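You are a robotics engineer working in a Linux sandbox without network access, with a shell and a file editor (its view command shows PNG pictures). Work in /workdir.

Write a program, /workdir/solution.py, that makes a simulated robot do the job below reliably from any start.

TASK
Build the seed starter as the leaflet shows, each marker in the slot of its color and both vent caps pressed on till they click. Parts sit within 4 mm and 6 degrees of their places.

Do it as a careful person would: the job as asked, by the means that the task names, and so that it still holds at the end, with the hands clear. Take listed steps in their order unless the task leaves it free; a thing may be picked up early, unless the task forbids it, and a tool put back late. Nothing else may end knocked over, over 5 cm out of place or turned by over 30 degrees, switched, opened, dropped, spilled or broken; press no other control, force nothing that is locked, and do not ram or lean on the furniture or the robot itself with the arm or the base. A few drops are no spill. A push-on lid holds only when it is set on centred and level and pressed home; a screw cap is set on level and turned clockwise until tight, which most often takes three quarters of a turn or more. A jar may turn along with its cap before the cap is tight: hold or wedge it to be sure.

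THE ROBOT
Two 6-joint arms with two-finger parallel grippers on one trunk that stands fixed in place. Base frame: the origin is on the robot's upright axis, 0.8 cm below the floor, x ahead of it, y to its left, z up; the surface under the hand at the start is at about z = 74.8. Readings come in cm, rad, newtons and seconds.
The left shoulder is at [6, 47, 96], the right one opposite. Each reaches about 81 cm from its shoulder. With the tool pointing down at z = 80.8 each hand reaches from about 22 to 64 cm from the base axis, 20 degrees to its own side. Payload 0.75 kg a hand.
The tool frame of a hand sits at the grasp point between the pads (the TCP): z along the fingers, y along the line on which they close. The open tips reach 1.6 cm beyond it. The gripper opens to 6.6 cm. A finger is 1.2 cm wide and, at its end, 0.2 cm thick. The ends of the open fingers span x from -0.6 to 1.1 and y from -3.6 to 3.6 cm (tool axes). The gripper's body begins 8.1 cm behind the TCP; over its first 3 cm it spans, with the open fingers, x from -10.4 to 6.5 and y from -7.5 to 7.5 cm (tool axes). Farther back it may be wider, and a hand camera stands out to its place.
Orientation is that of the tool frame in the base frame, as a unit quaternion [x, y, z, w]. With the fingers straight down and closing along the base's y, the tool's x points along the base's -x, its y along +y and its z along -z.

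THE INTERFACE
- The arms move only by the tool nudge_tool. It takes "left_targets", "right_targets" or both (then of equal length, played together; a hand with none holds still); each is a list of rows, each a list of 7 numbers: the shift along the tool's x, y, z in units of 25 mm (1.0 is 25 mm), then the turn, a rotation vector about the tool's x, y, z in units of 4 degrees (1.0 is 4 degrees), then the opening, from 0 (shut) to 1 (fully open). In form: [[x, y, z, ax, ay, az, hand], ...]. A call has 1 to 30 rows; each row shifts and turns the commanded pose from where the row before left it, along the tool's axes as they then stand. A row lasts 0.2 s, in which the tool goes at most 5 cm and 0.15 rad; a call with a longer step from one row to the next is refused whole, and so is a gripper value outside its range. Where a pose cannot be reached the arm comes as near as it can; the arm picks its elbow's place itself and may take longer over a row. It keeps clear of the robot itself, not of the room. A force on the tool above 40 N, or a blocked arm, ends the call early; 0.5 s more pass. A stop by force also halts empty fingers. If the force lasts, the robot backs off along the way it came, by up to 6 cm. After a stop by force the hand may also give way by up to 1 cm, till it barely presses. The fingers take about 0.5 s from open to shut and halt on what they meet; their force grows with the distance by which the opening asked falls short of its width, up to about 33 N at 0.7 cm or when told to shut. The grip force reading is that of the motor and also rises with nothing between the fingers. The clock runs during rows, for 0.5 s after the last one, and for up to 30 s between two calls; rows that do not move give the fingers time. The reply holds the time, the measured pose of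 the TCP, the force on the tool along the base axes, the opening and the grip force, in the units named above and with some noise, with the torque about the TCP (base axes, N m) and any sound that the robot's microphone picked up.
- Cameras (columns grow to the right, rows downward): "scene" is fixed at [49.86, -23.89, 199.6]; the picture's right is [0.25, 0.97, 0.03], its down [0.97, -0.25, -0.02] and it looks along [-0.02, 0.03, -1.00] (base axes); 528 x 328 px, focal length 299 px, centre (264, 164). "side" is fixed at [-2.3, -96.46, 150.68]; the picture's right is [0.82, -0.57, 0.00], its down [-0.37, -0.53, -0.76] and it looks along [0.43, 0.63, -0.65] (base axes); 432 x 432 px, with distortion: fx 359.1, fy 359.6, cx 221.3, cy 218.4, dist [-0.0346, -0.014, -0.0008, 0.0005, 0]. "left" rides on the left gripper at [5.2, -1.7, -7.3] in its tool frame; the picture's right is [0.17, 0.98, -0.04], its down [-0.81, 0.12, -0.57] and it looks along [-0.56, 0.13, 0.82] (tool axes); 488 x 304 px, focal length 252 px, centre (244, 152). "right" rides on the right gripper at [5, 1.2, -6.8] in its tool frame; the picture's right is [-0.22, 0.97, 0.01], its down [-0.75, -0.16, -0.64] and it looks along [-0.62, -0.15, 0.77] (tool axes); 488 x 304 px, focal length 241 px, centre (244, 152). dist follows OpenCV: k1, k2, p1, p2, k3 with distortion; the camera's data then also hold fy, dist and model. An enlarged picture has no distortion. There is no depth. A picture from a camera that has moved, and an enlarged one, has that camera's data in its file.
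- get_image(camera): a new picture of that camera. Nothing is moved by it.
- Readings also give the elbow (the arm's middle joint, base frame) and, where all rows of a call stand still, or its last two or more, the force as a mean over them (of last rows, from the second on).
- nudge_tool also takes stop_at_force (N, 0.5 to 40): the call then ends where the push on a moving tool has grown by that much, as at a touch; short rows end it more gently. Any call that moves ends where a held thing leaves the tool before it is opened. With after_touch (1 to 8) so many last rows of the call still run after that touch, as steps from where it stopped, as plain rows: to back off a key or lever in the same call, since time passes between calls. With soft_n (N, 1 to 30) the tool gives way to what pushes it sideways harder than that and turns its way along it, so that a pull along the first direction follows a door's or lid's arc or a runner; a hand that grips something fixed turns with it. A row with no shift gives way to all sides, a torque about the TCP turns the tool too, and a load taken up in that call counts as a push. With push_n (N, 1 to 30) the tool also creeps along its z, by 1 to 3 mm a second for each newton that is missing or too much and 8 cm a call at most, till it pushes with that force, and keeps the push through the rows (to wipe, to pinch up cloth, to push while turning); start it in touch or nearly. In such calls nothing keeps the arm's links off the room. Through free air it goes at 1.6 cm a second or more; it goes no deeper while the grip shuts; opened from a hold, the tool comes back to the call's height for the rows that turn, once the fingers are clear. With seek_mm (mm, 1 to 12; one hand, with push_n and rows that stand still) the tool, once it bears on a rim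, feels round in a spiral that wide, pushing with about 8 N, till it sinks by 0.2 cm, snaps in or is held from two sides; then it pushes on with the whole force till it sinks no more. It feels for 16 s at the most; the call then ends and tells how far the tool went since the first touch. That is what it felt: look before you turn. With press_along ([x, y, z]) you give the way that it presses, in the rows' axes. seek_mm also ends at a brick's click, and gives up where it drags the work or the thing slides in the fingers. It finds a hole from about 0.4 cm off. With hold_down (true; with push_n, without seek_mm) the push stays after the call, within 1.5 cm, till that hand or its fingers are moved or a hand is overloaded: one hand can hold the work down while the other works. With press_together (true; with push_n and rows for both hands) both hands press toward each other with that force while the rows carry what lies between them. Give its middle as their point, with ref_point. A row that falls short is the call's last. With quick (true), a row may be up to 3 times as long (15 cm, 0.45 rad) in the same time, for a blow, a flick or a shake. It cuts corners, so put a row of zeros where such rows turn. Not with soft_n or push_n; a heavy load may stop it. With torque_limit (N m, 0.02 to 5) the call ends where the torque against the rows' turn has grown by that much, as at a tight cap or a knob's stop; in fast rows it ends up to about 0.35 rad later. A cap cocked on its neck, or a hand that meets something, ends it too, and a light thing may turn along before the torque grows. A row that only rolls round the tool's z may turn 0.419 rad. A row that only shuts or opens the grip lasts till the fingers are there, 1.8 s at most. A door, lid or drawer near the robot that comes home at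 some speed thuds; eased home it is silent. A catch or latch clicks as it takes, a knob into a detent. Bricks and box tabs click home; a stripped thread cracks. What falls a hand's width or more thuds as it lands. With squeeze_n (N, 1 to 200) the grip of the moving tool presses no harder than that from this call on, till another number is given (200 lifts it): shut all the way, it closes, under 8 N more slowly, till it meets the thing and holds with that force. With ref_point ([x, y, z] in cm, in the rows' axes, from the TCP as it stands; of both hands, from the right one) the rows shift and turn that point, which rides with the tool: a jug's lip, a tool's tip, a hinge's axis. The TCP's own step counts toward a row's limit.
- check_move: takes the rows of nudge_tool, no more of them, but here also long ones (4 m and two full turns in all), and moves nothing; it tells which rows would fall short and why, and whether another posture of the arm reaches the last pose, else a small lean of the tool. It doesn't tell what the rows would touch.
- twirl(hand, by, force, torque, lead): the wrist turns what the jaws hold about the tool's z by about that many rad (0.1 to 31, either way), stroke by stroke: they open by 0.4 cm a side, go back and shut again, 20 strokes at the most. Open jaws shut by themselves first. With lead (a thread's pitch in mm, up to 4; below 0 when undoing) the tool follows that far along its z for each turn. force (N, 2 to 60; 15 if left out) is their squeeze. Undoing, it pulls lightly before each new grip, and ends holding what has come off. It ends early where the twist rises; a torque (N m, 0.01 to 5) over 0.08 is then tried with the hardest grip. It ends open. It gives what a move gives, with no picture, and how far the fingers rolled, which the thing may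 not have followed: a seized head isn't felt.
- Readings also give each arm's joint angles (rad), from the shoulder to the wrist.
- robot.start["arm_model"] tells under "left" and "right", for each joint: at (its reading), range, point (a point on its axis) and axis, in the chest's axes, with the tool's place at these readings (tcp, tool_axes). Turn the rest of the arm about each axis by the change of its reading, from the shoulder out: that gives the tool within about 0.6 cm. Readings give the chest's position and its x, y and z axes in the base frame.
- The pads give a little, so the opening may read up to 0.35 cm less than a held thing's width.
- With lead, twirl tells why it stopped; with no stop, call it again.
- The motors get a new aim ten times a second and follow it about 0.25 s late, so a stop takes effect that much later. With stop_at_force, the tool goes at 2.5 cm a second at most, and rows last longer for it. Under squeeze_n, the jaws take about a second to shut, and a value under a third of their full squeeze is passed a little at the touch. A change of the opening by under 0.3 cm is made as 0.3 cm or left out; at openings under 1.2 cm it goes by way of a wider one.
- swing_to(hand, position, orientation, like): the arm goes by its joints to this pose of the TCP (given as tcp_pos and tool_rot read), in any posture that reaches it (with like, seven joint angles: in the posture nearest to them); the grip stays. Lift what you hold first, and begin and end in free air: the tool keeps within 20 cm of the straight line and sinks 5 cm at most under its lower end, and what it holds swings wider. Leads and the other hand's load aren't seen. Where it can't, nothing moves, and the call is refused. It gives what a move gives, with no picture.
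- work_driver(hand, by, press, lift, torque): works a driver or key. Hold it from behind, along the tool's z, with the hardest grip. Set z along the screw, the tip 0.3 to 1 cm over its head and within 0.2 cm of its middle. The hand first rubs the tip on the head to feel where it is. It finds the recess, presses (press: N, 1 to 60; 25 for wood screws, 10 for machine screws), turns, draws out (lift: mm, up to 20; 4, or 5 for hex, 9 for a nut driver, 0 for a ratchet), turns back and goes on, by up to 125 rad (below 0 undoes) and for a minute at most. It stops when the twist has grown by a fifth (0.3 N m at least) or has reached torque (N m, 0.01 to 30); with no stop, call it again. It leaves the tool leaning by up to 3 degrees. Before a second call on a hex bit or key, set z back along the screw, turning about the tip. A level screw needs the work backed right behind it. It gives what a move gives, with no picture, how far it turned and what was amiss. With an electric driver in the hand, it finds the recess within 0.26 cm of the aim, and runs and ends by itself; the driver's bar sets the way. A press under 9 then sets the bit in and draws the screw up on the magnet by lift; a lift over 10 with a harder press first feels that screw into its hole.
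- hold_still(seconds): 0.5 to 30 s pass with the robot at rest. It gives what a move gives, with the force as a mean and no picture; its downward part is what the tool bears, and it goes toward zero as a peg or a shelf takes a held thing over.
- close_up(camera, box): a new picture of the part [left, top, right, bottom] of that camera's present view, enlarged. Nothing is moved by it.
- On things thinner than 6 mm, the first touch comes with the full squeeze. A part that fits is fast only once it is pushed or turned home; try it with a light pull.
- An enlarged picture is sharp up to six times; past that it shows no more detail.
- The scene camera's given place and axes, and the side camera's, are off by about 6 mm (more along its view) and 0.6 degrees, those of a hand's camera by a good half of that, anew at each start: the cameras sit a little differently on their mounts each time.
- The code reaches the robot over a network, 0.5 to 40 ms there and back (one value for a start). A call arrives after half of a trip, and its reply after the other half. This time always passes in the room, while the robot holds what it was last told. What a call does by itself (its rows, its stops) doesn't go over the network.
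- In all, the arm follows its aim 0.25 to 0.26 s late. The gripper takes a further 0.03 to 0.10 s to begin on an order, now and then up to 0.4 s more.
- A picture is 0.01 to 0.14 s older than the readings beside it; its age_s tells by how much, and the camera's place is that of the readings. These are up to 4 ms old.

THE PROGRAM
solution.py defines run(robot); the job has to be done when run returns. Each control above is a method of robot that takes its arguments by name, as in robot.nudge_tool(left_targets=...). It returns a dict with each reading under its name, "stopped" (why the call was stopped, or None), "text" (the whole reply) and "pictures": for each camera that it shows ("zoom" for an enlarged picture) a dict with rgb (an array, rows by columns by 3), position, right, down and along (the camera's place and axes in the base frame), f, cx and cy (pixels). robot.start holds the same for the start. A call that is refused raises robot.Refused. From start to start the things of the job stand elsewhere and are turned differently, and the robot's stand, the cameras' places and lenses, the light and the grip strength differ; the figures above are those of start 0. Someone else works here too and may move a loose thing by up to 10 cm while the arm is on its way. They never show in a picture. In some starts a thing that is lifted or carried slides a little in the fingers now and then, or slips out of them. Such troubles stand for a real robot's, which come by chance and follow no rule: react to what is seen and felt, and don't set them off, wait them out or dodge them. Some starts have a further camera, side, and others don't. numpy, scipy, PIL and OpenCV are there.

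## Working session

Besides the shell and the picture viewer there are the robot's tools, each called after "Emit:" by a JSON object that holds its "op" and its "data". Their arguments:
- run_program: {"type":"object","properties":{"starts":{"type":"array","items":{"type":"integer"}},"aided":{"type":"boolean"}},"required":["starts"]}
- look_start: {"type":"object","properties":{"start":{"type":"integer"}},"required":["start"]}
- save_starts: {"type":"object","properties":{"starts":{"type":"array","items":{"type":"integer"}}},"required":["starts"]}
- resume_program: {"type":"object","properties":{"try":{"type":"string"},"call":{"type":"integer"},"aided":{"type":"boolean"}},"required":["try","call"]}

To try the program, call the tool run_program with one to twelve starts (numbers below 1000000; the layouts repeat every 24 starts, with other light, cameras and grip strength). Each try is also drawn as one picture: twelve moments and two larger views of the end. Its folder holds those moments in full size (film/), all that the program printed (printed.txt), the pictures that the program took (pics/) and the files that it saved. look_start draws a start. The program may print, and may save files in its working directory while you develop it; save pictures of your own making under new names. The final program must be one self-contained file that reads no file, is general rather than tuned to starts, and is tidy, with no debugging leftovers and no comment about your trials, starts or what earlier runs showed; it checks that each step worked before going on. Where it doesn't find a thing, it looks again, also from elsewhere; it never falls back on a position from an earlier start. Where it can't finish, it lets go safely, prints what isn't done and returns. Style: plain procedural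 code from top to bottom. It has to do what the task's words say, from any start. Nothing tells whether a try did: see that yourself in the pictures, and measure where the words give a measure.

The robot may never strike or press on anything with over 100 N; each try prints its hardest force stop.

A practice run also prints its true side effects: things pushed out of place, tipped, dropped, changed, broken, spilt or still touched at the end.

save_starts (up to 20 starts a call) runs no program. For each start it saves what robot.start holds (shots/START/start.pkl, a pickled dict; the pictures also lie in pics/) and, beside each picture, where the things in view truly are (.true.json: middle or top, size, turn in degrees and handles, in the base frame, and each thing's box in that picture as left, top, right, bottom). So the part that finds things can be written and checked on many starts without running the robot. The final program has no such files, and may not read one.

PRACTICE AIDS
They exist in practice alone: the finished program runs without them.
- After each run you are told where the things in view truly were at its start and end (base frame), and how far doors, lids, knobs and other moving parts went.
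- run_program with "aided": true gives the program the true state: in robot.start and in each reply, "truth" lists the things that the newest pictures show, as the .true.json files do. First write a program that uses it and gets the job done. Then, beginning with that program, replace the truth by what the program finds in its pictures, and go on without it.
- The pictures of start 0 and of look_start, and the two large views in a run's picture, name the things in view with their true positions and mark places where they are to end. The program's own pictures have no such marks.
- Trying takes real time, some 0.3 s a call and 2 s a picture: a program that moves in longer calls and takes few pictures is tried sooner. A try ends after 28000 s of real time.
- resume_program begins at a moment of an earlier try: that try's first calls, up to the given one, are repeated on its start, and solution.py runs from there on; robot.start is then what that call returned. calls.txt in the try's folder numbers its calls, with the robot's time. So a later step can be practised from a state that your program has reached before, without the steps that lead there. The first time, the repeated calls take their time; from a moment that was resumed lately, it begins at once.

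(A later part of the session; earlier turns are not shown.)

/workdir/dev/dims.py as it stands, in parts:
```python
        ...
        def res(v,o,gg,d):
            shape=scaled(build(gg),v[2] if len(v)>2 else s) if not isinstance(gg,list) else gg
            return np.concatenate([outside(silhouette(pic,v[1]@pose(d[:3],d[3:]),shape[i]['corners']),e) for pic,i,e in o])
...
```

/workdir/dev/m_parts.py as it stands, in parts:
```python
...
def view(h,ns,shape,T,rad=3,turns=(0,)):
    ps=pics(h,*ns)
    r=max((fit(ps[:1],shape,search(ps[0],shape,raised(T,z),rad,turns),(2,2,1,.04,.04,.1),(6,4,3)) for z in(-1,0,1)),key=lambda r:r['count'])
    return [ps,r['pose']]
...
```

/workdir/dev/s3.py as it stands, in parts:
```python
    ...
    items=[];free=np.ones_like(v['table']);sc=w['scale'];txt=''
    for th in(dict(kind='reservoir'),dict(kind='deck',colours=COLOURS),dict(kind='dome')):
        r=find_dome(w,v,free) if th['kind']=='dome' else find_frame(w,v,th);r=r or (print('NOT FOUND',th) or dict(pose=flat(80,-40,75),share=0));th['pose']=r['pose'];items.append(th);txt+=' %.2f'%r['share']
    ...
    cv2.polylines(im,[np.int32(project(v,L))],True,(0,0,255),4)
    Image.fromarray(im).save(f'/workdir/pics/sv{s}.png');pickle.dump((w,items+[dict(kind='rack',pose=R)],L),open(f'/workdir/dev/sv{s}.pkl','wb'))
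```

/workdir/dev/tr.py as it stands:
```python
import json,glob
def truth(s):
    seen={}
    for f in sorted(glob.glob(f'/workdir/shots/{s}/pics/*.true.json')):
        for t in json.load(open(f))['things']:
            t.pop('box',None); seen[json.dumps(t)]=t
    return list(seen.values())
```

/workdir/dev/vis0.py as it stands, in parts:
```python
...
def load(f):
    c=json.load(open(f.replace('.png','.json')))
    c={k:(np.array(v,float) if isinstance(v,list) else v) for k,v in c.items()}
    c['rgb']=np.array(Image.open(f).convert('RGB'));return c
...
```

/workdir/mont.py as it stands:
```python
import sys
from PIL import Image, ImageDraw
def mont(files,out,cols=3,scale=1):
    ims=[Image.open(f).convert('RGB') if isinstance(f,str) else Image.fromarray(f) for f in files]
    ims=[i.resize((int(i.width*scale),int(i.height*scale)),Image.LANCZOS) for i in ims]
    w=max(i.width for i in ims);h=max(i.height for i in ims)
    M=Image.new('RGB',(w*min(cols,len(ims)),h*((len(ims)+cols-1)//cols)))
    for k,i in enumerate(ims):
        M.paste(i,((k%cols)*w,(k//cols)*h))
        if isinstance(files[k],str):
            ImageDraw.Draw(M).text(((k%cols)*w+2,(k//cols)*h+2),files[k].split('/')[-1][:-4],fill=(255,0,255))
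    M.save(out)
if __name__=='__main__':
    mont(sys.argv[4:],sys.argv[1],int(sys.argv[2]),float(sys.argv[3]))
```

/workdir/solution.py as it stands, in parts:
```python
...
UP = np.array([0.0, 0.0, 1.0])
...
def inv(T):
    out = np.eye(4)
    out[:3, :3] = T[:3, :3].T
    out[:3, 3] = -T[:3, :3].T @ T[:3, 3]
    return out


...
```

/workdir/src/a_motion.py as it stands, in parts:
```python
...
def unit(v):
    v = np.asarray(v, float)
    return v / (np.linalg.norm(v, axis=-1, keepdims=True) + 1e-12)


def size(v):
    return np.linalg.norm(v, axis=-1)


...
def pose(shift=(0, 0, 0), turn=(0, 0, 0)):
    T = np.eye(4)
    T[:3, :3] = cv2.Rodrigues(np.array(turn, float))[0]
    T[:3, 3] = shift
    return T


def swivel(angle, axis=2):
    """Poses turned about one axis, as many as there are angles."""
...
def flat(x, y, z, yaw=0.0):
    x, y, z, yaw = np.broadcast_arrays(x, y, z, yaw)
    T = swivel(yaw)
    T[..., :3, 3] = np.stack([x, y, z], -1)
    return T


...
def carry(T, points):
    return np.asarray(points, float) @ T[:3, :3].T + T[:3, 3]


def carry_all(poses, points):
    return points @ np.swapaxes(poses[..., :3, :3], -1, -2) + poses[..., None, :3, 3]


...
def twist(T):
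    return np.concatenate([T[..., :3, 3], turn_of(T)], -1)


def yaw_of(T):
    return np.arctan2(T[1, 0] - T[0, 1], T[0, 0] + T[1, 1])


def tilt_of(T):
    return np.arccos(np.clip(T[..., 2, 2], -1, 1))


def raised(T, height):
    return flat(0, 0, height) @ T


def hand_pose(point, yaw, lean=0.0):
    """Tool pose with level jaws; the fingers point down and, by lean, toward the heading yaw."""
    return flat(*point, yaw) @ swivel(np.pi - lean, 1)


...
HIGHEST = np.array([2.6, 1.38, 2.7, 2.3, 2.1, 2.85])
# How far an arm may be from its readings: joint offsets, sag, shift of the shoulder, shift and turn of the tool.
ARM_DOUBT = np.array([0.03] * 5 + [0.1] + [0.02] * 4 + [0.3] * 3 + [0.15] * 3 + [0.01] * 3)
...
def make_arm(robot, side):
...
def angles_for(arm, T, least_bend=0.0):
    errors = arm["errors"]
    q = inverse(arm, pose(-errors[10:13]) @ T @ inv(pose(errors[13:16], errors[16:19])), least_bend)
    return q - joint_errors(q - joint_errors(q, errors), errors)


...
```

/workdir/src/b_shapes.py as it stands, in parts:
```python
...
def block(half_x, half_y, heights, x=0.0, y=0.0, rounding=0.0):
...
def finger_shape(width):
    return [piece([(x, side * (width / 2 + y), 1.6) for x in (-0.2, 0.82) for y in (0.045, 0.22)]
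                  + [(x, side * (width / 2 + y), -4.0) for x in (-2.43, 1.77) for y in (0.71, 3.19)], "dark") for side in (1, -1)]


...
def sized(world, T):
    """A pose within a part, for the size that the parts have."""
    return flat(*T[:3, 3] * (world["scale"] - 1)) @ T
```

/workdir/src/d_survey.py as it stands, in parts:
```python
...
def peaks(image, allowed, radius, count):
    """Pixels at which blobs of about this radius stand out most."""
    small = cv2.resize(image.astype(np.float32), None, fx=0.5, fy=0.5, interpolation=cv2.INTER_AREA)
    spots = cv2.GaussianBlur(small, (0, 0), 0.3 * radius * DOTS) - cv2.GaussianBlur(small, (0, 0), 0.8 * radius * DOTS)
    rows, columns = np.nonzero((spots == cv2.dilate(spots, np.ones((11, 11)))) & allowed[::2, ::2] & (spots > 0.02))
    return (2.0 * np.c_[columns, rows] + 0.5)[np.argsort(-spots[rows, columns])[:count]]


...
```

View /workdir/pics/a.png

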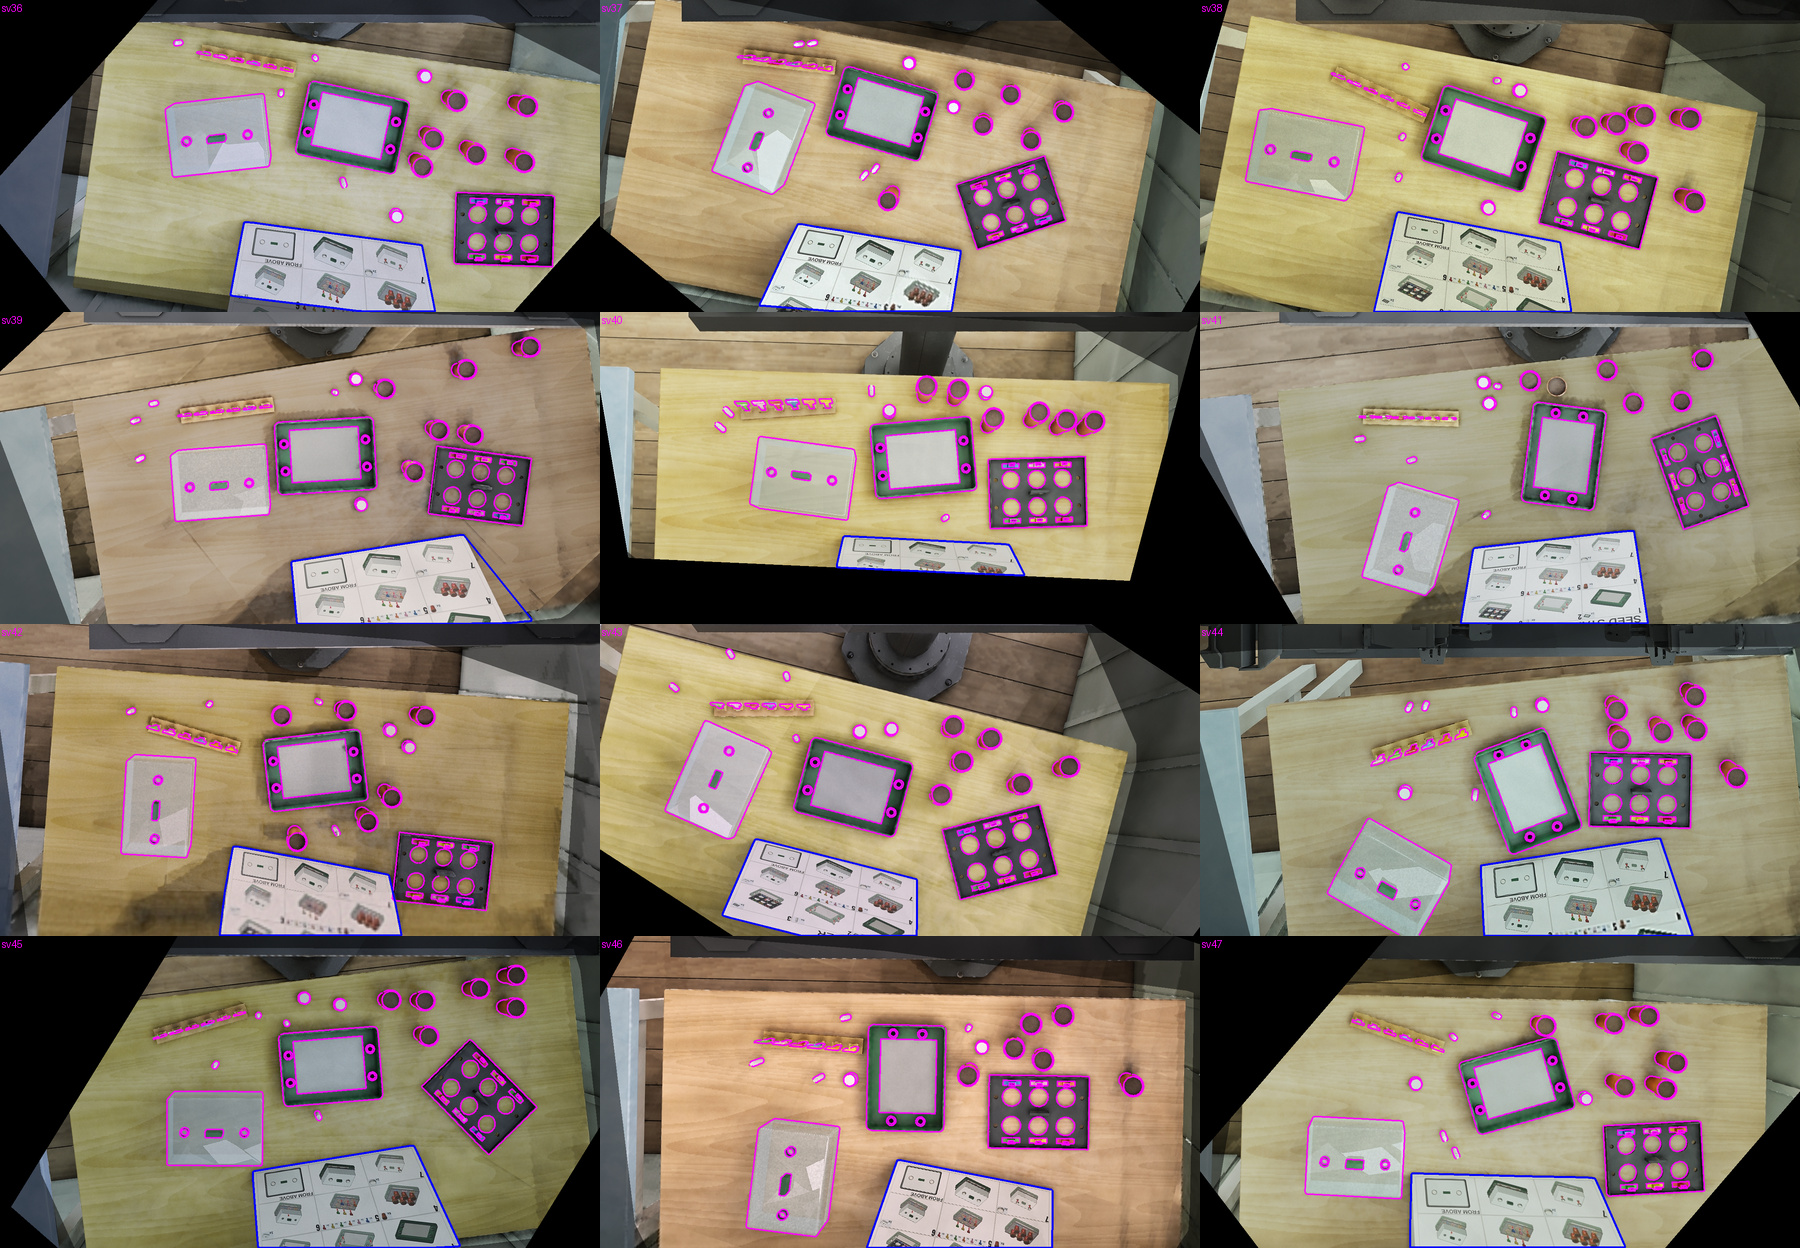

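```bash
cd /workdir && ./ed <<'E'
ed('d','''    for pixel in peaks(image, free & (cv2.blur(np.float32(view["plain"]), (121, 121)) > 0.2), 0.8 * radius, 50):
''','''    free = free & (cv2.blur(np.float32(view["plain"]), (121, 121)) > 0.2)
    for pixel in np.vstack([peaks(image, free, share * radius, 25) for share in (0.8, 0.45)]):
        if any(found["score"] > 0.5 and found["mask"][int(pixel[1]), int(pixel[0])] for found in finds):
            continue
''')
E
cat > src/e_plan.py <<'E'
# ---------------------------------------------------------------- planning grips and paths

# For each kind of part, in the leaflet's order: what takes it, where, at what height, and how deep it goes in.
SEATS = {
    "leg": ("reservoir", SOCKETS, 0.3, 1.44), "deck": ("reservoir", [(0, 0)], 4.3, 1.2),
    "pot": ("deck", HOLES, -4.0, 4.5), "marker": ("deck", SLOTS, 0.5, 1.18),
    "dome": ("deck", [(0, 0)], 0.5, 5.6), "cap": ("dome", RINGS, 7.25, 0.8),
}
PINCH = np.array([0.3, 0.0, 0.9])
HOVER = pose(-4.5 * UP)
LEANS = np.arange(-6, 7) * 0.135
RELAY_COST = 2.0
MAP_CORNER, MAP_CELLS, CELL = np.array([-30.0, -100.0]), (650, 950), 0.2
HAND_BODY = np.array([(x, y, -7.9) for x in (-1.9, 0, 1.9) for y in np.linspace(-7.5, 7.5, 9)]
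                     + [(x, y, -9.6) for x in (-10.5, -8.5, -6.5, -4) for y in (-2.3, 0, 2.3)]
                     + [(x, y, z) for x in (4, 6.2) for y in (-2.5, 0, 2.5) for z in (-6.8, -9)]
                     + [(x, y, z) for x in (-2.6, 0, 2.6) for y in (-5, -2.5, 0, 2.5, 5) for z in (-5.5,)]
                     + [(x, y, z) for x in (-3, 3) for y in (-3, 3) for z in (-14, -20)])


def pose_of(thing):
    return pose_of(thing["host"]) @ thing["seat"] if thing.get("host") else thing["pose"]


def put(thing, T):
    """Note where a thing is; whatever it is built into goes with it."""
    if thing.get("host"):
        put(thing["host"], T @ inv(thing["seat"]))
    else:
        thing["pose"] = T


def all_of(world, *kinds):
    return [thing for thing in world["things"] if thing["kind"] in kinds]


def loose(world, *kinds):
    return [thing for thing in all_of(world, *kinds) if not thing.get("host")]


def seat_poses(world, kind):
    _, places, height, _ = SEATS[kind]
    return [sized(world, flat(x, y, height)) for x, y in places]


def suits(thing, number):
    return thing["kind"] != "marker" or thing["colour"] == COLOURS[number]


def grips_for(world, kind):
    """Ways to hold a part. Each lists tool poses in the part's frame that are alike by the part's symmetry."""
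    around, both, crosswise = np.arange(24) * np.pi / 12, np.array([0, np.pi]), np.pi / 2
    holds = {  # where the pads pinch, turn of the hand, width between the pads, drawback
        "leg": [((0, 0, 3.25), 0, 1.4, 0)], "pot": [((0, 0, 5.7), 0, 5.0, 0)], "cap": [((0, 0, 1.0), 0, 3.2, 0)],
        "marker": [((0, 0, 4.6), 0, 0.3, 0)],
        "deck": [((0, 0, 1.7), 0, 0.8, 0), ((0, 0, 1.7), crosswise, 5.0, 0.6)],
        "dome": [((0, 0, 8.4), 0, 1.5, 0), ((0, 0, 8.4), crosswise, 4.3, 0.5)],
        "reservoir": [((x, 9.1, 1.9), 0, 0.8, abs(x) / 25) for x in (-9, -4.5, 0, 4.5, 9)]
        + [((12.6, y, 1.9), crosswise, 0.8, abs(y) / 25) for y in (-6.5, 0, 6.5)],
    }[kind]
    grips = []
    for (point, yaw, width, drawback), lean in itertools.product(holds, LEANS):
        grip = hand_pose(np.multiply(point, world["scale"]), yaw, lean) @ pose(-PINCH)
        grips.append({"poses": swivel(around if kind in ("leg", "pot", "cap") else both) @ grip,
                      "width": width * world["scale"], "cost": drawback + 1.5 * lean ** 2 + 3 * lean ** 4})
    return grips


def map_cells(points):
    return ((points[..., :2] - MAP_CORNER) / CELL).round().astype(np.int32).clip(0, np.array(MAP_CELLS, np.int32) - 1)


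def map_value(grid, points):
    cells = map_cells(points)
    return grid[cells[..., 0], cells[..., 1]]


def paint(grid, corners, value):
    return cv2.fillConvexPoly(grid, cv2.convexHull(map_cells(corners)[:, ::-1].copy()), float(value))


def widened(grid, reach):
    return cv2.dilate(grid, cv2.getStructuringElement(cv2.MORPH_ELLIPSE, (2 * round(reach / CELL) + 1,) * 2))


def lumps_of(world, thing):
    return [carry(pose_of(thing), lump * world["scale"]) for lump in LUMPS[thing["kind"]]]


def map_room(world, leaflet):
    """Heights of what is fixed, and the part of the table that the things standing on it prove to be there."""
    corners = np.vstack([lump for thing in world["things"] for lump in lumps_of(world, thing)])
    world["top"] = widened(paint(np.zeros(MAP_CELLS, np.uint8), corners, 1), 0.6)
    trunk = block(20, 59, [83.5], x=-5)
    room = paint(np.full(MAP_CELLS, world["table"], np.float32), trunk, 83.5)
    if leaflet is not None:
        a, b, c, _ = cv2.boxPoints(cv2.minAreaRect(np.float32(leaflet[:, :2])))
        back = max([unit(b - a), unit(a - b), unit(c - b), unit(b - c)], key=lambda way: way[0])
        depth = (np.moveaxis(np.indices(MAP_CELLS), 0, -1) * CELL + MAP_CORNER) @ back - (leaflet[:, :2] @ back).min()
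        sheet = paint(np.zeros(MAP_CELLS, np.uint8), np.vstack([leaflet[:, :2], leaflet[:, :2] + 25 * back]), 1)
        room += np.float32(sheet * np.clip(1.2 * depth, 0, 25))
    open_air = paint(np.ones(MAP_CELLS, np.uint8), np.vstack([corners, trunk]), 0)
    room[cv2.distanceTransform(open_air, cv2.DIST_L2, 3) * CELL > 10] = 130
    world["room"] = room


def height_maps(world, without=None):
    """Heights of everything, widened a little for the fingers, and more and more for the hand."""
    heights = np.zeros(MAP_CELLS, np.float32)
    lumps = [lump for thing in world["things"] if thing is not without for lump in lumps_of(world, thing)]
    for lump in sorted(lumps, key=lambda lump: lump[:, 2].max()):
        paint(heights, lump, lump[:, 2].max())
    return [widened(np.maximum(heights, world["room"]), reach) for reach in (0.2, 0.7, 1.4)]


def headroom(heights, poses, points):
    points = carry_all(poses, points)
    return (points[..., 2] - map_value(heights, points)).min(-1)


def finger_points(opening):
    shares = np.array([0, 0.12, 0.25, 0.4, 0.6, 0.8, 1])[:, None, None]
    return np.vstack([((1 - shares) * part["corners"][:4] + shares * part["corners"][4:]).reshape(-1, 3) for part in finger_shape(opening)])


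def strain(arm, poses):
    """How awkward tool poses are for an arm; endless where it cannot take them."""
    q = angles_for(arm, poses)
    room = np.minimum(q - LOWEST, HIGHEST - q)
    cost = 6 * (np.clip(0.35 - room, 0, None) ** 2).sum(-1) + 0.08 * q[..., 3] ** 2 + 0.02 * q[..., 5] ** 2
    return np.where(room.min(-1) < 0, np.inf, cost)


def hand_cost(arm, maps, poses, opening, lift):
    """Cost of working at these tool poses with the jaws so far open, and of lifting from them."""
    cost = np.maximum.reduce([strain(arm, poses), strain(arm, poses @ HOVER), strain(arm, raised(poses, lift))])
    able = np.isfinite(cost)
    if able.any():
        fingers = finger_points(min(opening, FULL_OPENING))
        clear = (headroom(maps[0], poses[able], fingers) > 0.05) & (headroom(maps[2], poses[able], HAND_BODY) > 0.5)
        tight = (headroom(maps[1], poses[able], fingers) < 0.05) * 0.5 + (headroom(maps[2], poses[able], fingers) < 0.05) * 0.15
        cost[able] += np.where(clear, tight, np.inf)
    return cost


def cost_table(world, maps, grips, places, slack, lift):
    """Costs by place, arm, grip and pose of that grip."""
    return np.stack([np.stack([hand_cost(arm, maps, np.array(places)[:, None] @ grip["poses"], grip["width"] + slack, lift)
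                               + grip["cost"] / 2 for grip in grips], 1) for arm in world["arms"]], 1)


def best_transfer(world, thing, grips, start, end, place):
    """The cheapest arm and grip for taking a thing to a place, given the cost tables of both ends."""
    total = start.min(-1) + end.min(-1)
    a, g = np.unravel_index(total.argmin(), total.shape)
    taken, left = grips[g]["poses"][[start[a, g].argmin(), end[a, g].argmin()]]
    return {"cost": total[a, g], "thing": thing, "arm": world["arms"][a], "grip": taken, "width": grips[g]["width"],
            "place": place @ left @ inv(taken)}


def free_spots(world, thing, maps):
    """Poses in which a thing can stand on the table with room around it."""
    large = thing["kind"] in ("deck", "dome")
    x, y, yaw = np.meshgrid(np.arange(20, 70, 3.0), np.arange(-70, 60, 3.0), np.arange(0, 3.1, 0.26) if large else 0)
    spots = flat(x.ravel(), y.ravel(), world["table"], yaw.ravel())
    half = LUMPS[thing["kind"]][0].max(0) * world["scale"] + (0 if large else 0.8)
    under = carry_all(spots, np.array([(u, v, 0) for u in np.linspace(-1, 1, 13) for v in np.linspace(-1, 1, 9)]) * half)
    vacant = (maps[2] < world["table"] + 0.2) & (world["top"] > 0) & (world["reserved"] == 0)
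    return spots[map_value(vacant, under).all(-1)]


def plan_relay(world, thing, places):
    """Plan to stand a thing on a free spot from which some arm can take it to one of the places."""
    maps, grips = height_maps(world, thing), grips_for(world, thing["kind"])
    spots = free_spots(world, thing, maps)
    if not len(spots):
        return {"cost": np.inf}
    way = size(spots[:, :2, 3] - pose_of(thing)[:2, 3]) + size(spots[:, :2, 3] - np.mean(places, 0)[:2, 3])
    nearest = np.argsort(way)[:150]
    start = cost_table(world, maps, grips, [pose_of(thing)], 1.8, 3)[0]
    end = cost_table(world, maps, grips, places, 0.8, SEATS[thing["kind"]][3] + 2).min((0, -1))
    between = cost_table(world, maps, grips, spots[nearest], 1.8, 3)
    total = (start.min(-1) + between.min(-1)).min((1, 2)) + (end + between.min(-1)).min((1, 2)) + way[nearest] / 60
    plan = best_transfer(world, thing, grips, start, between[total.argmin()], spots[nearest[total.argmin()]])
    return dict(plan, cost=total.min() + RELAY_COST, number=None)


def plan_next(world, kind, numbers):
    """Plan the next move toward filling the seats with these numbers."""
    host, grips = all_of(world, SEATS[kind][0])[0], grips_for(world, kind)
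    places = [pose_of(host) @ seat_poses(world, kind)[number] for number in numbers]
    plans = []
    for thing in loose(world, kind):
        maps = height_maps(world, thing)
        start = cost_table(world, maps, grips, [pose_of(thing)], 1.8, 3)[0]
        ends = cost_table(world, maps, grips, places, 0.8, SEATS[kind][3] + 2)
        plans.append([dict(best_transfer(world, thing, grips, start, end, place), number=number)
                      for number, end, place in zip(numbers, ends, places)])
    costs = [[min(plan["cost"], 2 * RELAY_COST) if suits(plan["thing"], plan["number"]) else 99 for plan in row] for row in plans]
    matched = [plans[row][column] for row, column in zip(*linear_sum_assignment(costs)) if costs[row][column] < 99] if plans else []
    for plan in sorted(matched, key=lambda plan: (plan["cost"] > 2 * RELAY_COST, plan["arm"]["parked"], -plan["cost"])):
        if plan["cost"] > 2 * RELAY_COST:
            plan = min(plan, plan_relay(world, plan["thing"], [places[numbers.index(plan["number"])]]), key=lambda plan: plan["cost"])
        if np.isfinite(plan["cost"]):
            return plan
    return None


def reach_cost(arm, wrists):
    """A quick stand-in for strain that goes by the wrist's distance alone."""
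    spare = sum(arm["links"][:2]) - size(wrists - arm["shoulder"])
    return np.where(spare < 1.6, np.inf, np.clip(1 - spare / 6, 0, 1) ** 2)


def building_cost(world, sites):
    """How hard the whole job would be with the reservoir at each of these sites."""
    total, frames = np.zeros(len(sites)), {"reservoir": sites}
    for kind, (host, _, _, depth) in SEATS.items():
        grips, seats, things = grips_for(world, kind), seat_poses(world, kind), loose(world, kind)
        frames[kind] = frames[host] @ seats[0]
        ends = np.zeros((len(sites), len(seats), 2, len(grips)))
        for (n, seat), (a, arm), (g, grip) in itertools.product(enumerate(seats), enumerate(world["arms"]), enumerate(grips)):
            wrists = (raised(seat, depth + 2) @ grip["poses"] @ pose(-arm["links"][2] * UP))[:, :3, 3]
            ends[:, n, a, g] = reach_cost(arm, carry_all(frames[host], wrists)).min(-1) + grip["cost"] / 2
        detour = ends.min((2, 3)) + {"marker": 30, "deck": 12, "dome": 8}.get(kind, RELAY_COST)
        costs = np.zeros((len(sites), len(things), len(seats)))
        for row, thing in enumerate(things):
            start = cost_table(world, height_maps(world, thing), grips, [pose_of(thing)], 1.8, 3)[0].min(-1)
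            costs[:, row] = np.minimum((ends + start).min((2, 3)), detour).clip(0, 40)
            costs[:, row, [not suits(thing, number) for number in range(len(seats))]] = 99
        total += [table[linear_sum_assignment(table)].sum() for table in costs]
    return total


def plan_site(world):
    """Where to slide the reservoir so that the arms reach all its seats, and the small things in the way."""
    reservoir, half = all_of(world, "reservoir")[0], np.array([13.0, 9.5]) * world["scale"]
    x, y, yaw = np.meshgrid(np.arange(-24, 7, 1.5), np.arange(-18, 19, 1.5), np.arange(-7, 8) * 0.2)
    moves = np.c_[x.ravel(), y.ravel(), yaw.ravel()]
    here = np.r_[reservoir["pose"][:2, 3], yaw_of(reservoir["pose"])]
    ways = here + np.linspace(0, 1, 9)[:, None] * moves[:, None]
    ways = flat(ways[..., 0], ways[..., 1], world["table"], ways[..., 2])
    cost = size(moves * [1, 1, 15]) / 25 + moves.any(1) * 1.5
    cost[moves.any(1) & ~map_value(world["top"], carry_all(ways[:, -1], block(*half - 1.5, [0]))).all(-1)] = np.inf
    ways, cost = ways[np.isfinite(cost)], cost[np.isfinite(cost)]
    others, backward, blocks = [thing for thing in world["things"] if thing is not reservoir], inv(ways), []
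    for thing in others:
        beyond = abs(carry_all(backward, lumps_of(world, thing)[0])[..., :2]) - half + 1
        gaps = size(beyond.clip(0)).min(-1) - 1
        blocks.append(gaps.min(1) < min(1.3, gaps[0, 0] - 0.1))
        cost += np.where(blocks[-1], RELAY_COST if thing["kind"] in ("leg", "pot", "cap") else np.inf, 0)
    able = np.flatnonzero(np.isfinite(cost))
    cost[able] += building_cost(world, ways[able, -1])
    grips = grips_for(world, "reservoir")
    for index in np.argsort(cost)[:min(len(able), 60)]:
        if np.allclose(ways[index, 0], ways[index, -1]):
            break
        staying = [thing for thing, blocked in zip(others, blocks) if not blocked[index]]
        table = cost_table(world, height_maps(dict(world, things=staying)), grips, ways[index], 1.8, 1).max(0)
        a, g, k = np.unravel_index(table.argmin(), table.shape)
        if table.min() < 2:
            return {"thing": reservoir, "arm": world["arms"][a], "grip": grips[g]["poses"][k], "width": grips[g]["width"],
                    "way": ways[index], "blocking": [thing for thing, blocked in zip(others, blocks) if blocked[index]]}
    return None


E
cat > dev/p1.py <<'E'
from dims import *
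import time
class R:pass
for s in map(int,sys.argv[1:]):
    t0=time.time();w,items,L=pickle.load(open(f'/workdir/dev/sv{s}.pkl','rb'));r=R();r.start=pickle.load(open(f'/workdir/shots/{s%24}/start.pkl','rb'))
    w.update(things=items,arms=[make_arm(r,h) for h in('left','right')],reserved=np.zeros(MAP_CELLS,np.uint8));map_room(w,L)
    p=plan_site(w);res=items[0];txt='%d %.0fs '%(s%24,time.time()-t0)
    if p:
        txt+='%s>%s %s[%s] '%(twist(res['pose'])[:2].round(),np.r_[p['way'][-1][:2,3],np.degrees(yaw_of(inv(res['pose'])@p['way'][-1]))].round(),p['arm']['side'][0],''.join(t['kind'][0] for t in p['blocking']))
        for T in p['way']:paint(w['reserved'],carry(T,block(15,11.5,[0])),1)
        for t in p['blocking']:
            q=plan_relay(w,t,[raised(p['way'][-1],8)])
            if np.isfinite(q['cost']):t['pose']=q['place']
            else:txt+='STUCK '
        res['pose']=p['way'][-1]
    for kind in SEATS:
        nums=list(range(len(SEATS[kind][1])));txt+=kind[:2]+':'
        for _ in range(14):
            if not nums:break
            q=plan_next(w,kind,nums)
            if q is None:txt+='FAIL';break
            t=q['thing'];txt+='%s%d'%(q['arm']['side'][0].upper(),round((np.pi-tilt_of(q['grip']))/.135))+'x'*int(kind[0]=='d' and q['width']>3)
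            if q['number'] is None:t['pose']=q['place'];txt+='~'
            else:t['host']=all_of(w,SEATS[kind][0])[0];t['seat']=inv(pose_of(t['host']))@q['place'];nums.remove(q['number'])
        txt+=' '
    print(txt.replace('.','').replace('R0','r').replace('L0','l'),'%.0fs'%(time.time()-t0),flush=True)
E
python3 dev/s3.py 41; (python3 dev/p1.py $(seq 24 35) > /tmp/o1 2>&1 & python3 dev/p1.py $(seq 36 47) > /tmp/o2 2>&1; wait); cat /tmp/o1 /tmp/o2
```

```text
41 s1.005  0.93 0.77 0.95 P 72 62 59 48 40 37| L 90 85 81 72| 45L C 66 63| lprboy [62, 41, 66, 57, 54, 83] 11s
0 3s [ 51 -17]>[41 -7 -0] r[ppp] le:R3R2rr de:L4x po:L4L2L2L1rr ma:R3R1rrrr do:r ca:L2r  6s
1 3s [56 -1]>[45 -3  0] r[lc] le:R5R4R1R1 de:L3x po:L4L4L3L2L2L1 ma:R4R2R2R1rr do:R2 ca:R3L2  5s
2 2s [ 45 -10]>[43 -8 23] r[] le:L2R1R1R1 de:L4 po:L3L3R3R2L1R1 ma:R3R1rrrr do:r ca:R1R1  4s
3 1s [44 -0]>[ 42  -2 -23] r[] le:R4rrFAIL de:L2 po:L3L2L3L1R1l ma:R4R2R2rrr do:R5 ca:R5FAIL  5s
4 3s [57  0]>[47  6 34] l[plc] le:R1R1L1FAIL de:L1 po:L2L2L2lll ma:R6R4R4R2R2FAIL do:R6x~R4 ca:R2L1  7s
5 2s [57  6]>[43  4 23] l[plc] le:R4R1L1R1 de:L1 po:L2R2L1L1ll ma:L5R4R3R1rFAIL do:R5x ca:L2R1  6s
6 2s [46  4]>[35  1 11] l[p] le:R4L3rr de:L3 po:L3L1L1lll ma:R4R2R2rrr do:R1 ca:L4L1  5s
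7 2s [54  4]>[43  4 -0] l[plcc] le:R5R1lr de:L1 po:L6L2L1lll ma:R5R3R3R1rFAIL do:R4x ca:R1l  6s
8 3s [49  2]>[37 -1 11] r[p] le:R6R6R1R1 de:L3 po:L2llL1rl ma:R3R1R1rrr do:R1 ca:R2l  6s
9 2s [50  4]>[ 42   1 -11] l[c] le:R5R4rr de:L1 po:L3L2L1L1lFAIL ma:R5R3R3R1R1r do:R6 ca:R4r  6s
10 3s [53 -7]>[ 42  -8 -69] r[c] le:L1R1R1R1 de:L3 po:R5L4R3R2L2L1 ma:R4R2R2rrr do:R1 ca:R2r  7s
11 2s [44 -4]>[41 -2 23] l[] le:L6R3R1R1 de:L2x po:L3L3L3L1L1L1 ma:R4R2R2rrr do:R2 ca:R3r  5s
12 2s [43  3]>[ 39   3 -23] r[] le:L4L2R1R1 de:L3x po:L2L1L1lll ma:R4R4R1R1rr do:R2 ca:L4l  5s
13 2s [ 40 -14]>[ 34 -11  11] r[c] le:R1R1R1R1 de:L4 po:R4R3L3L2R1L1 ma:R1R1R1rrr do:r ca:L2r  4s
14 1s le:R3R2rr de:FAIL po:L5L4L4L3L2L2 ma:r~L1r~L1r~L2FAIL do:FAIL ca:R4r  5s
15 2s [47 -4]>[ 44  -1 -11] l[] le:R4L1R1R1 de:L2 po:L3L3L2R2L2l ma:R5R3R3R1R1r do:R2 ca:L1FAIL  5s
16 2s [49 -4]>[ 46  -6 -11] r[c] le:R3R1R1FAIL de:L4 po:R4L3L3L1R1r ma:R4R2R1R1rr do:R1 ca:L2r  5s
17 3s [48  6]>[37  3 80] l[pp] le:R4L2R1R1 de:l po:R1L1L1L1ll ma:R4R3R2R1rr do:R3 ca:R4R1  6s
18 2s [48 -6]>[ 42  -9 -34] r[p] le:R2R1R1FAIL de:L6x po:L4R4L3L2rr ma:R2R1rrrr do:r ca:L5L3  6s
19 3s le:R3R1R1R1 de:FAIL po:L4L4L3FAIL ma:R1~L2r~L4FAIL do:FAIL ca:rr  7s
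20 2s [53 -3]>[ 44  -2 -11] r[lc] le:R5R3rr de:L3 po:L4L3L2L2L1l ma:R6R4R2R2rr do:R5x ca:R3r  6s
21 2s [44 -3]>[ 41  -3 -11] r[l] le:R4R3R1R1 de:L2 po:L3L3R2L1L1l ma:R4R2R1rrr do:R1 ca:R1L1  6s
22 2s [47 -8]>[42 -6  0] r[] le:R3R1R1R1 de:L3x po:L4R4L3L3L2L1 ma:R4R2R1rrr do:R3 ca:R2L2  4s
23 2s [49 -6]>[ 38  -5 -23] r[pl] le:R3R2R1R1 de:L3x po:R4L2L3L2L1l ma:R2R1rrrr do:R1x ca:L2r  6s
```

```bash
cd /workdir && ./ed <<'E'
ed('e','np.arange(-6, 7) * 0.135','np.arange(-6, 10) * 0.125','drawback + 1.5 * lean ** 2 + 3 * lean ** 4','drawback + (6 if kind == "marker" else 2.5) * lean ** 2','spare < 1.6','spare < 1.8')
ed('dev/p1.py','/.135','/.125',"if q is None:txt+='FAIL';break","""if q is None:
                t=loose(w,kind)[0];G=grips_for(w,kind);m=height_maps(w,t);H=pose_of(all_of(w,SEATS[kind][0])[0])
                txt+='\\n  FAIL %s %s %s'%([round(size(t['pose'][:2,3]-a['shoulder'][:2])) for a in w['arms']],(np.argwhere(np.isfinite(cost_table(w,m,G,[t['pose']],1.8,3)[0].min(-1)))-[0,6]).tolist(),(np.argwhere(np.isfinite(cost_table(w,m,G,[H@seat_poses(w,kind)[nums[0]]],.8,3)[0].min(-1)))-[0,6]).tolist()[:6]);break""")
E
(python3 dev/p1.py 27 28 29 31 33 44 > /tmp/o1 2>&1 & python3 dev/p1.py 38 39 40 42 43 > /tmp/o2 2>&1; wait); cat /tmp/o1 /tmp/o2
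```

```text
3 2s [44 -0]>[36 -2 11] r[p] le:R2rr
  FAIL [74, 75] [] [[0, -6], [0, -5], [0, -4], [0, -3], [0, -2], [0, -1]] de:L1 po:L4L3L1L1ll ma:R4R2rrrr do:R5 ca:L5R4  6s
4 3s [57  0]>[51  2 23] l[plc] le:L3R1R1R2~L5 de:L3x po:L5L4R4L2L2L2 ma:R6R4R3R2R1L6 do:R6x~R5 ca:L4R2  8s
5 2s [57  6]>[45  6 46] l[plc] le:R1rL1
  FAIL [77, 67] [[1, 4]] [[0, -6], [0, -5], [0, -4], [0, -3], [0, -2], [0, -1]] de:l po:R2L1L2lll ma:R5R4R3R2R1R7 do:R5x~R4 ca:L1R1  7s
7 2s [54  4]>[43  4 -0] l[plcc] le:R5R1lr de:L1 po:L6L2L1lll ma:R5R3R3R1r
  FAIL [80, 47] [[1, -6], [1, -5], [1, -4], [1, -3], [1, -2], [1, -1], [1, 0], [1, 1], [1, 2], [1, 3], [1, 4], [1, 5], [1, 6], [1, 7], [1, 8], [1, 9]] [[0, -6], [0, -5], [0, -4], [0, -3], [0, -2], [0, -1]] do:R5x ca:R1l  6s
9 2s [50  4]>[ 42   1 -11] l[c] le:R5L5R2r de:L1 po:L3L2lL1l
  FAIL [76, 80] [] [[0, -4], [0, -3], [0, 3], [0, 4], [0, 5], [0, 6]] ma:R5R3R3R1rr do:R7 ca:lr  7s
20 2s [53 -3]>[ 44  -2 -11] r[lc] le:R5R3rr de:L3 po:L4L3L2L2L1l ma:R3R2R1rrR6 do:R6x ca:R4r  6s
14 1s le:R3R2rr de:
  FAIL [65, 83] [[0, 13], [0, 14], [0, 19], [0, 20]] [[1, -5], [1, -4], [1, -3], [1, -2], [1, -1], [1, 0]] po:L5L4L4L3L2L2 ma:r~lr~L1r~L2
  FAIL [93, 29] [[1, -6], [1, -5], [1, -4], [1, -3], [1, -2], [1, -1], [1, 0], [1, 1], [1, 2], [1, 3], [1, 4], [1, 5], [1, 6], [1, 7]] [] do:
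  FAIL [113, 45] [[1, -6], [1, -5], [1, -4], [1, -3], [1, -2], [1, -1], [1, 0], [1, 1], [1, 2], [1, 3], [1, 4], [1, 5], [1, 6], [1, 7], [1, 8], [1, 9], [1, 12], [1, 13], [1, 14], [1, 15], [1, 16], [1, 17], [1, 18], [1, 19], [1, 20]] [[0, 10], [0, 11], [0, 12], [0, 13], [0, 19], [0, 20]] ca:R4r  7s
15 2s [47 -4]>[ 41   1 -23] r[l] le:R4L1R1R1 de:L1 po:R2L4L1L1ll ma:R4R3R2R1rr do:R2 ca:L1
  FAIL [68, 75] [] [[0, -6], [0, -5], [0, -4], [0, -3], [0, -2], [0, 2]]  7s
16 2s [49 -4]>[38 -7  0] r[pplc] STUCK le:R1R1R1
  FAIL [74, 75] [] [[0, -6], [0, -5], [0, -4], [0, -3], [0, -2], [0, -1]] de:L3 po:L5R4L2L1L1r ma:R2rrrrr do:r ca:L1
  FAIL [67, 46] [] [[0, -5], [0, 5], [0, 6], [0, 7], [1, -6], [1, -5]]  6s
18 3s [48 -6]>[ 42  -9 -34] r[p] le:R7R2R1R1 de:L6x po:L5R4L3L2rr ma:R2R1rrrr do:r ca:L6L3  6s
19 3s le:R3R1R1R1 de:
  FAIL [71, 88] [] [[1, -6], [1, -5], [1, -4], [1, -3], [1, -2], [1, -1]] po:L5L4L3
  FAIL [50, 68] [[0, -6], [0, -5], [0, -4], [0, -3], [0, -2], [0, -1], [0, 0], [0, 1], [0, 2], [0, 3], [0, 4], [0, 5], [0, 6], [0, 7], [0, 8], [0, 9], [1, -6], [1, -5], [1, -4], [1, 4], [1, 5], [1, 6], [1, 7], [1, 8], [1, 9]] [] ma:r~L2r~L4
  FAIL [97, 27] [[1, -6], [1, -5], [1, -4], [1, -3], [1, -2], [1, -1], [1, 0], [1, 1], [1, 2], [1, 3], [1, 4], [1, 5], [1, 6]] [] do:
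  FAIL [111, 46] [[1, -6], [1, -4], [1, -3], [1, -2], [1, -1], [1, 0], [1, 1], [1, 2], [1, 3], [1, 4], [1, 6], [1, 10], [1, 11], [1, 12], [1, 13], [1, 14], [1, 15], [1, 16], [1, 17], [1, 18], [1, 19], [1, 20], [1, 21], [1, 22], [1, 23], [1, 24], [1, 25]] [[0, 24], [0, 25]] ca:rr  8s
```

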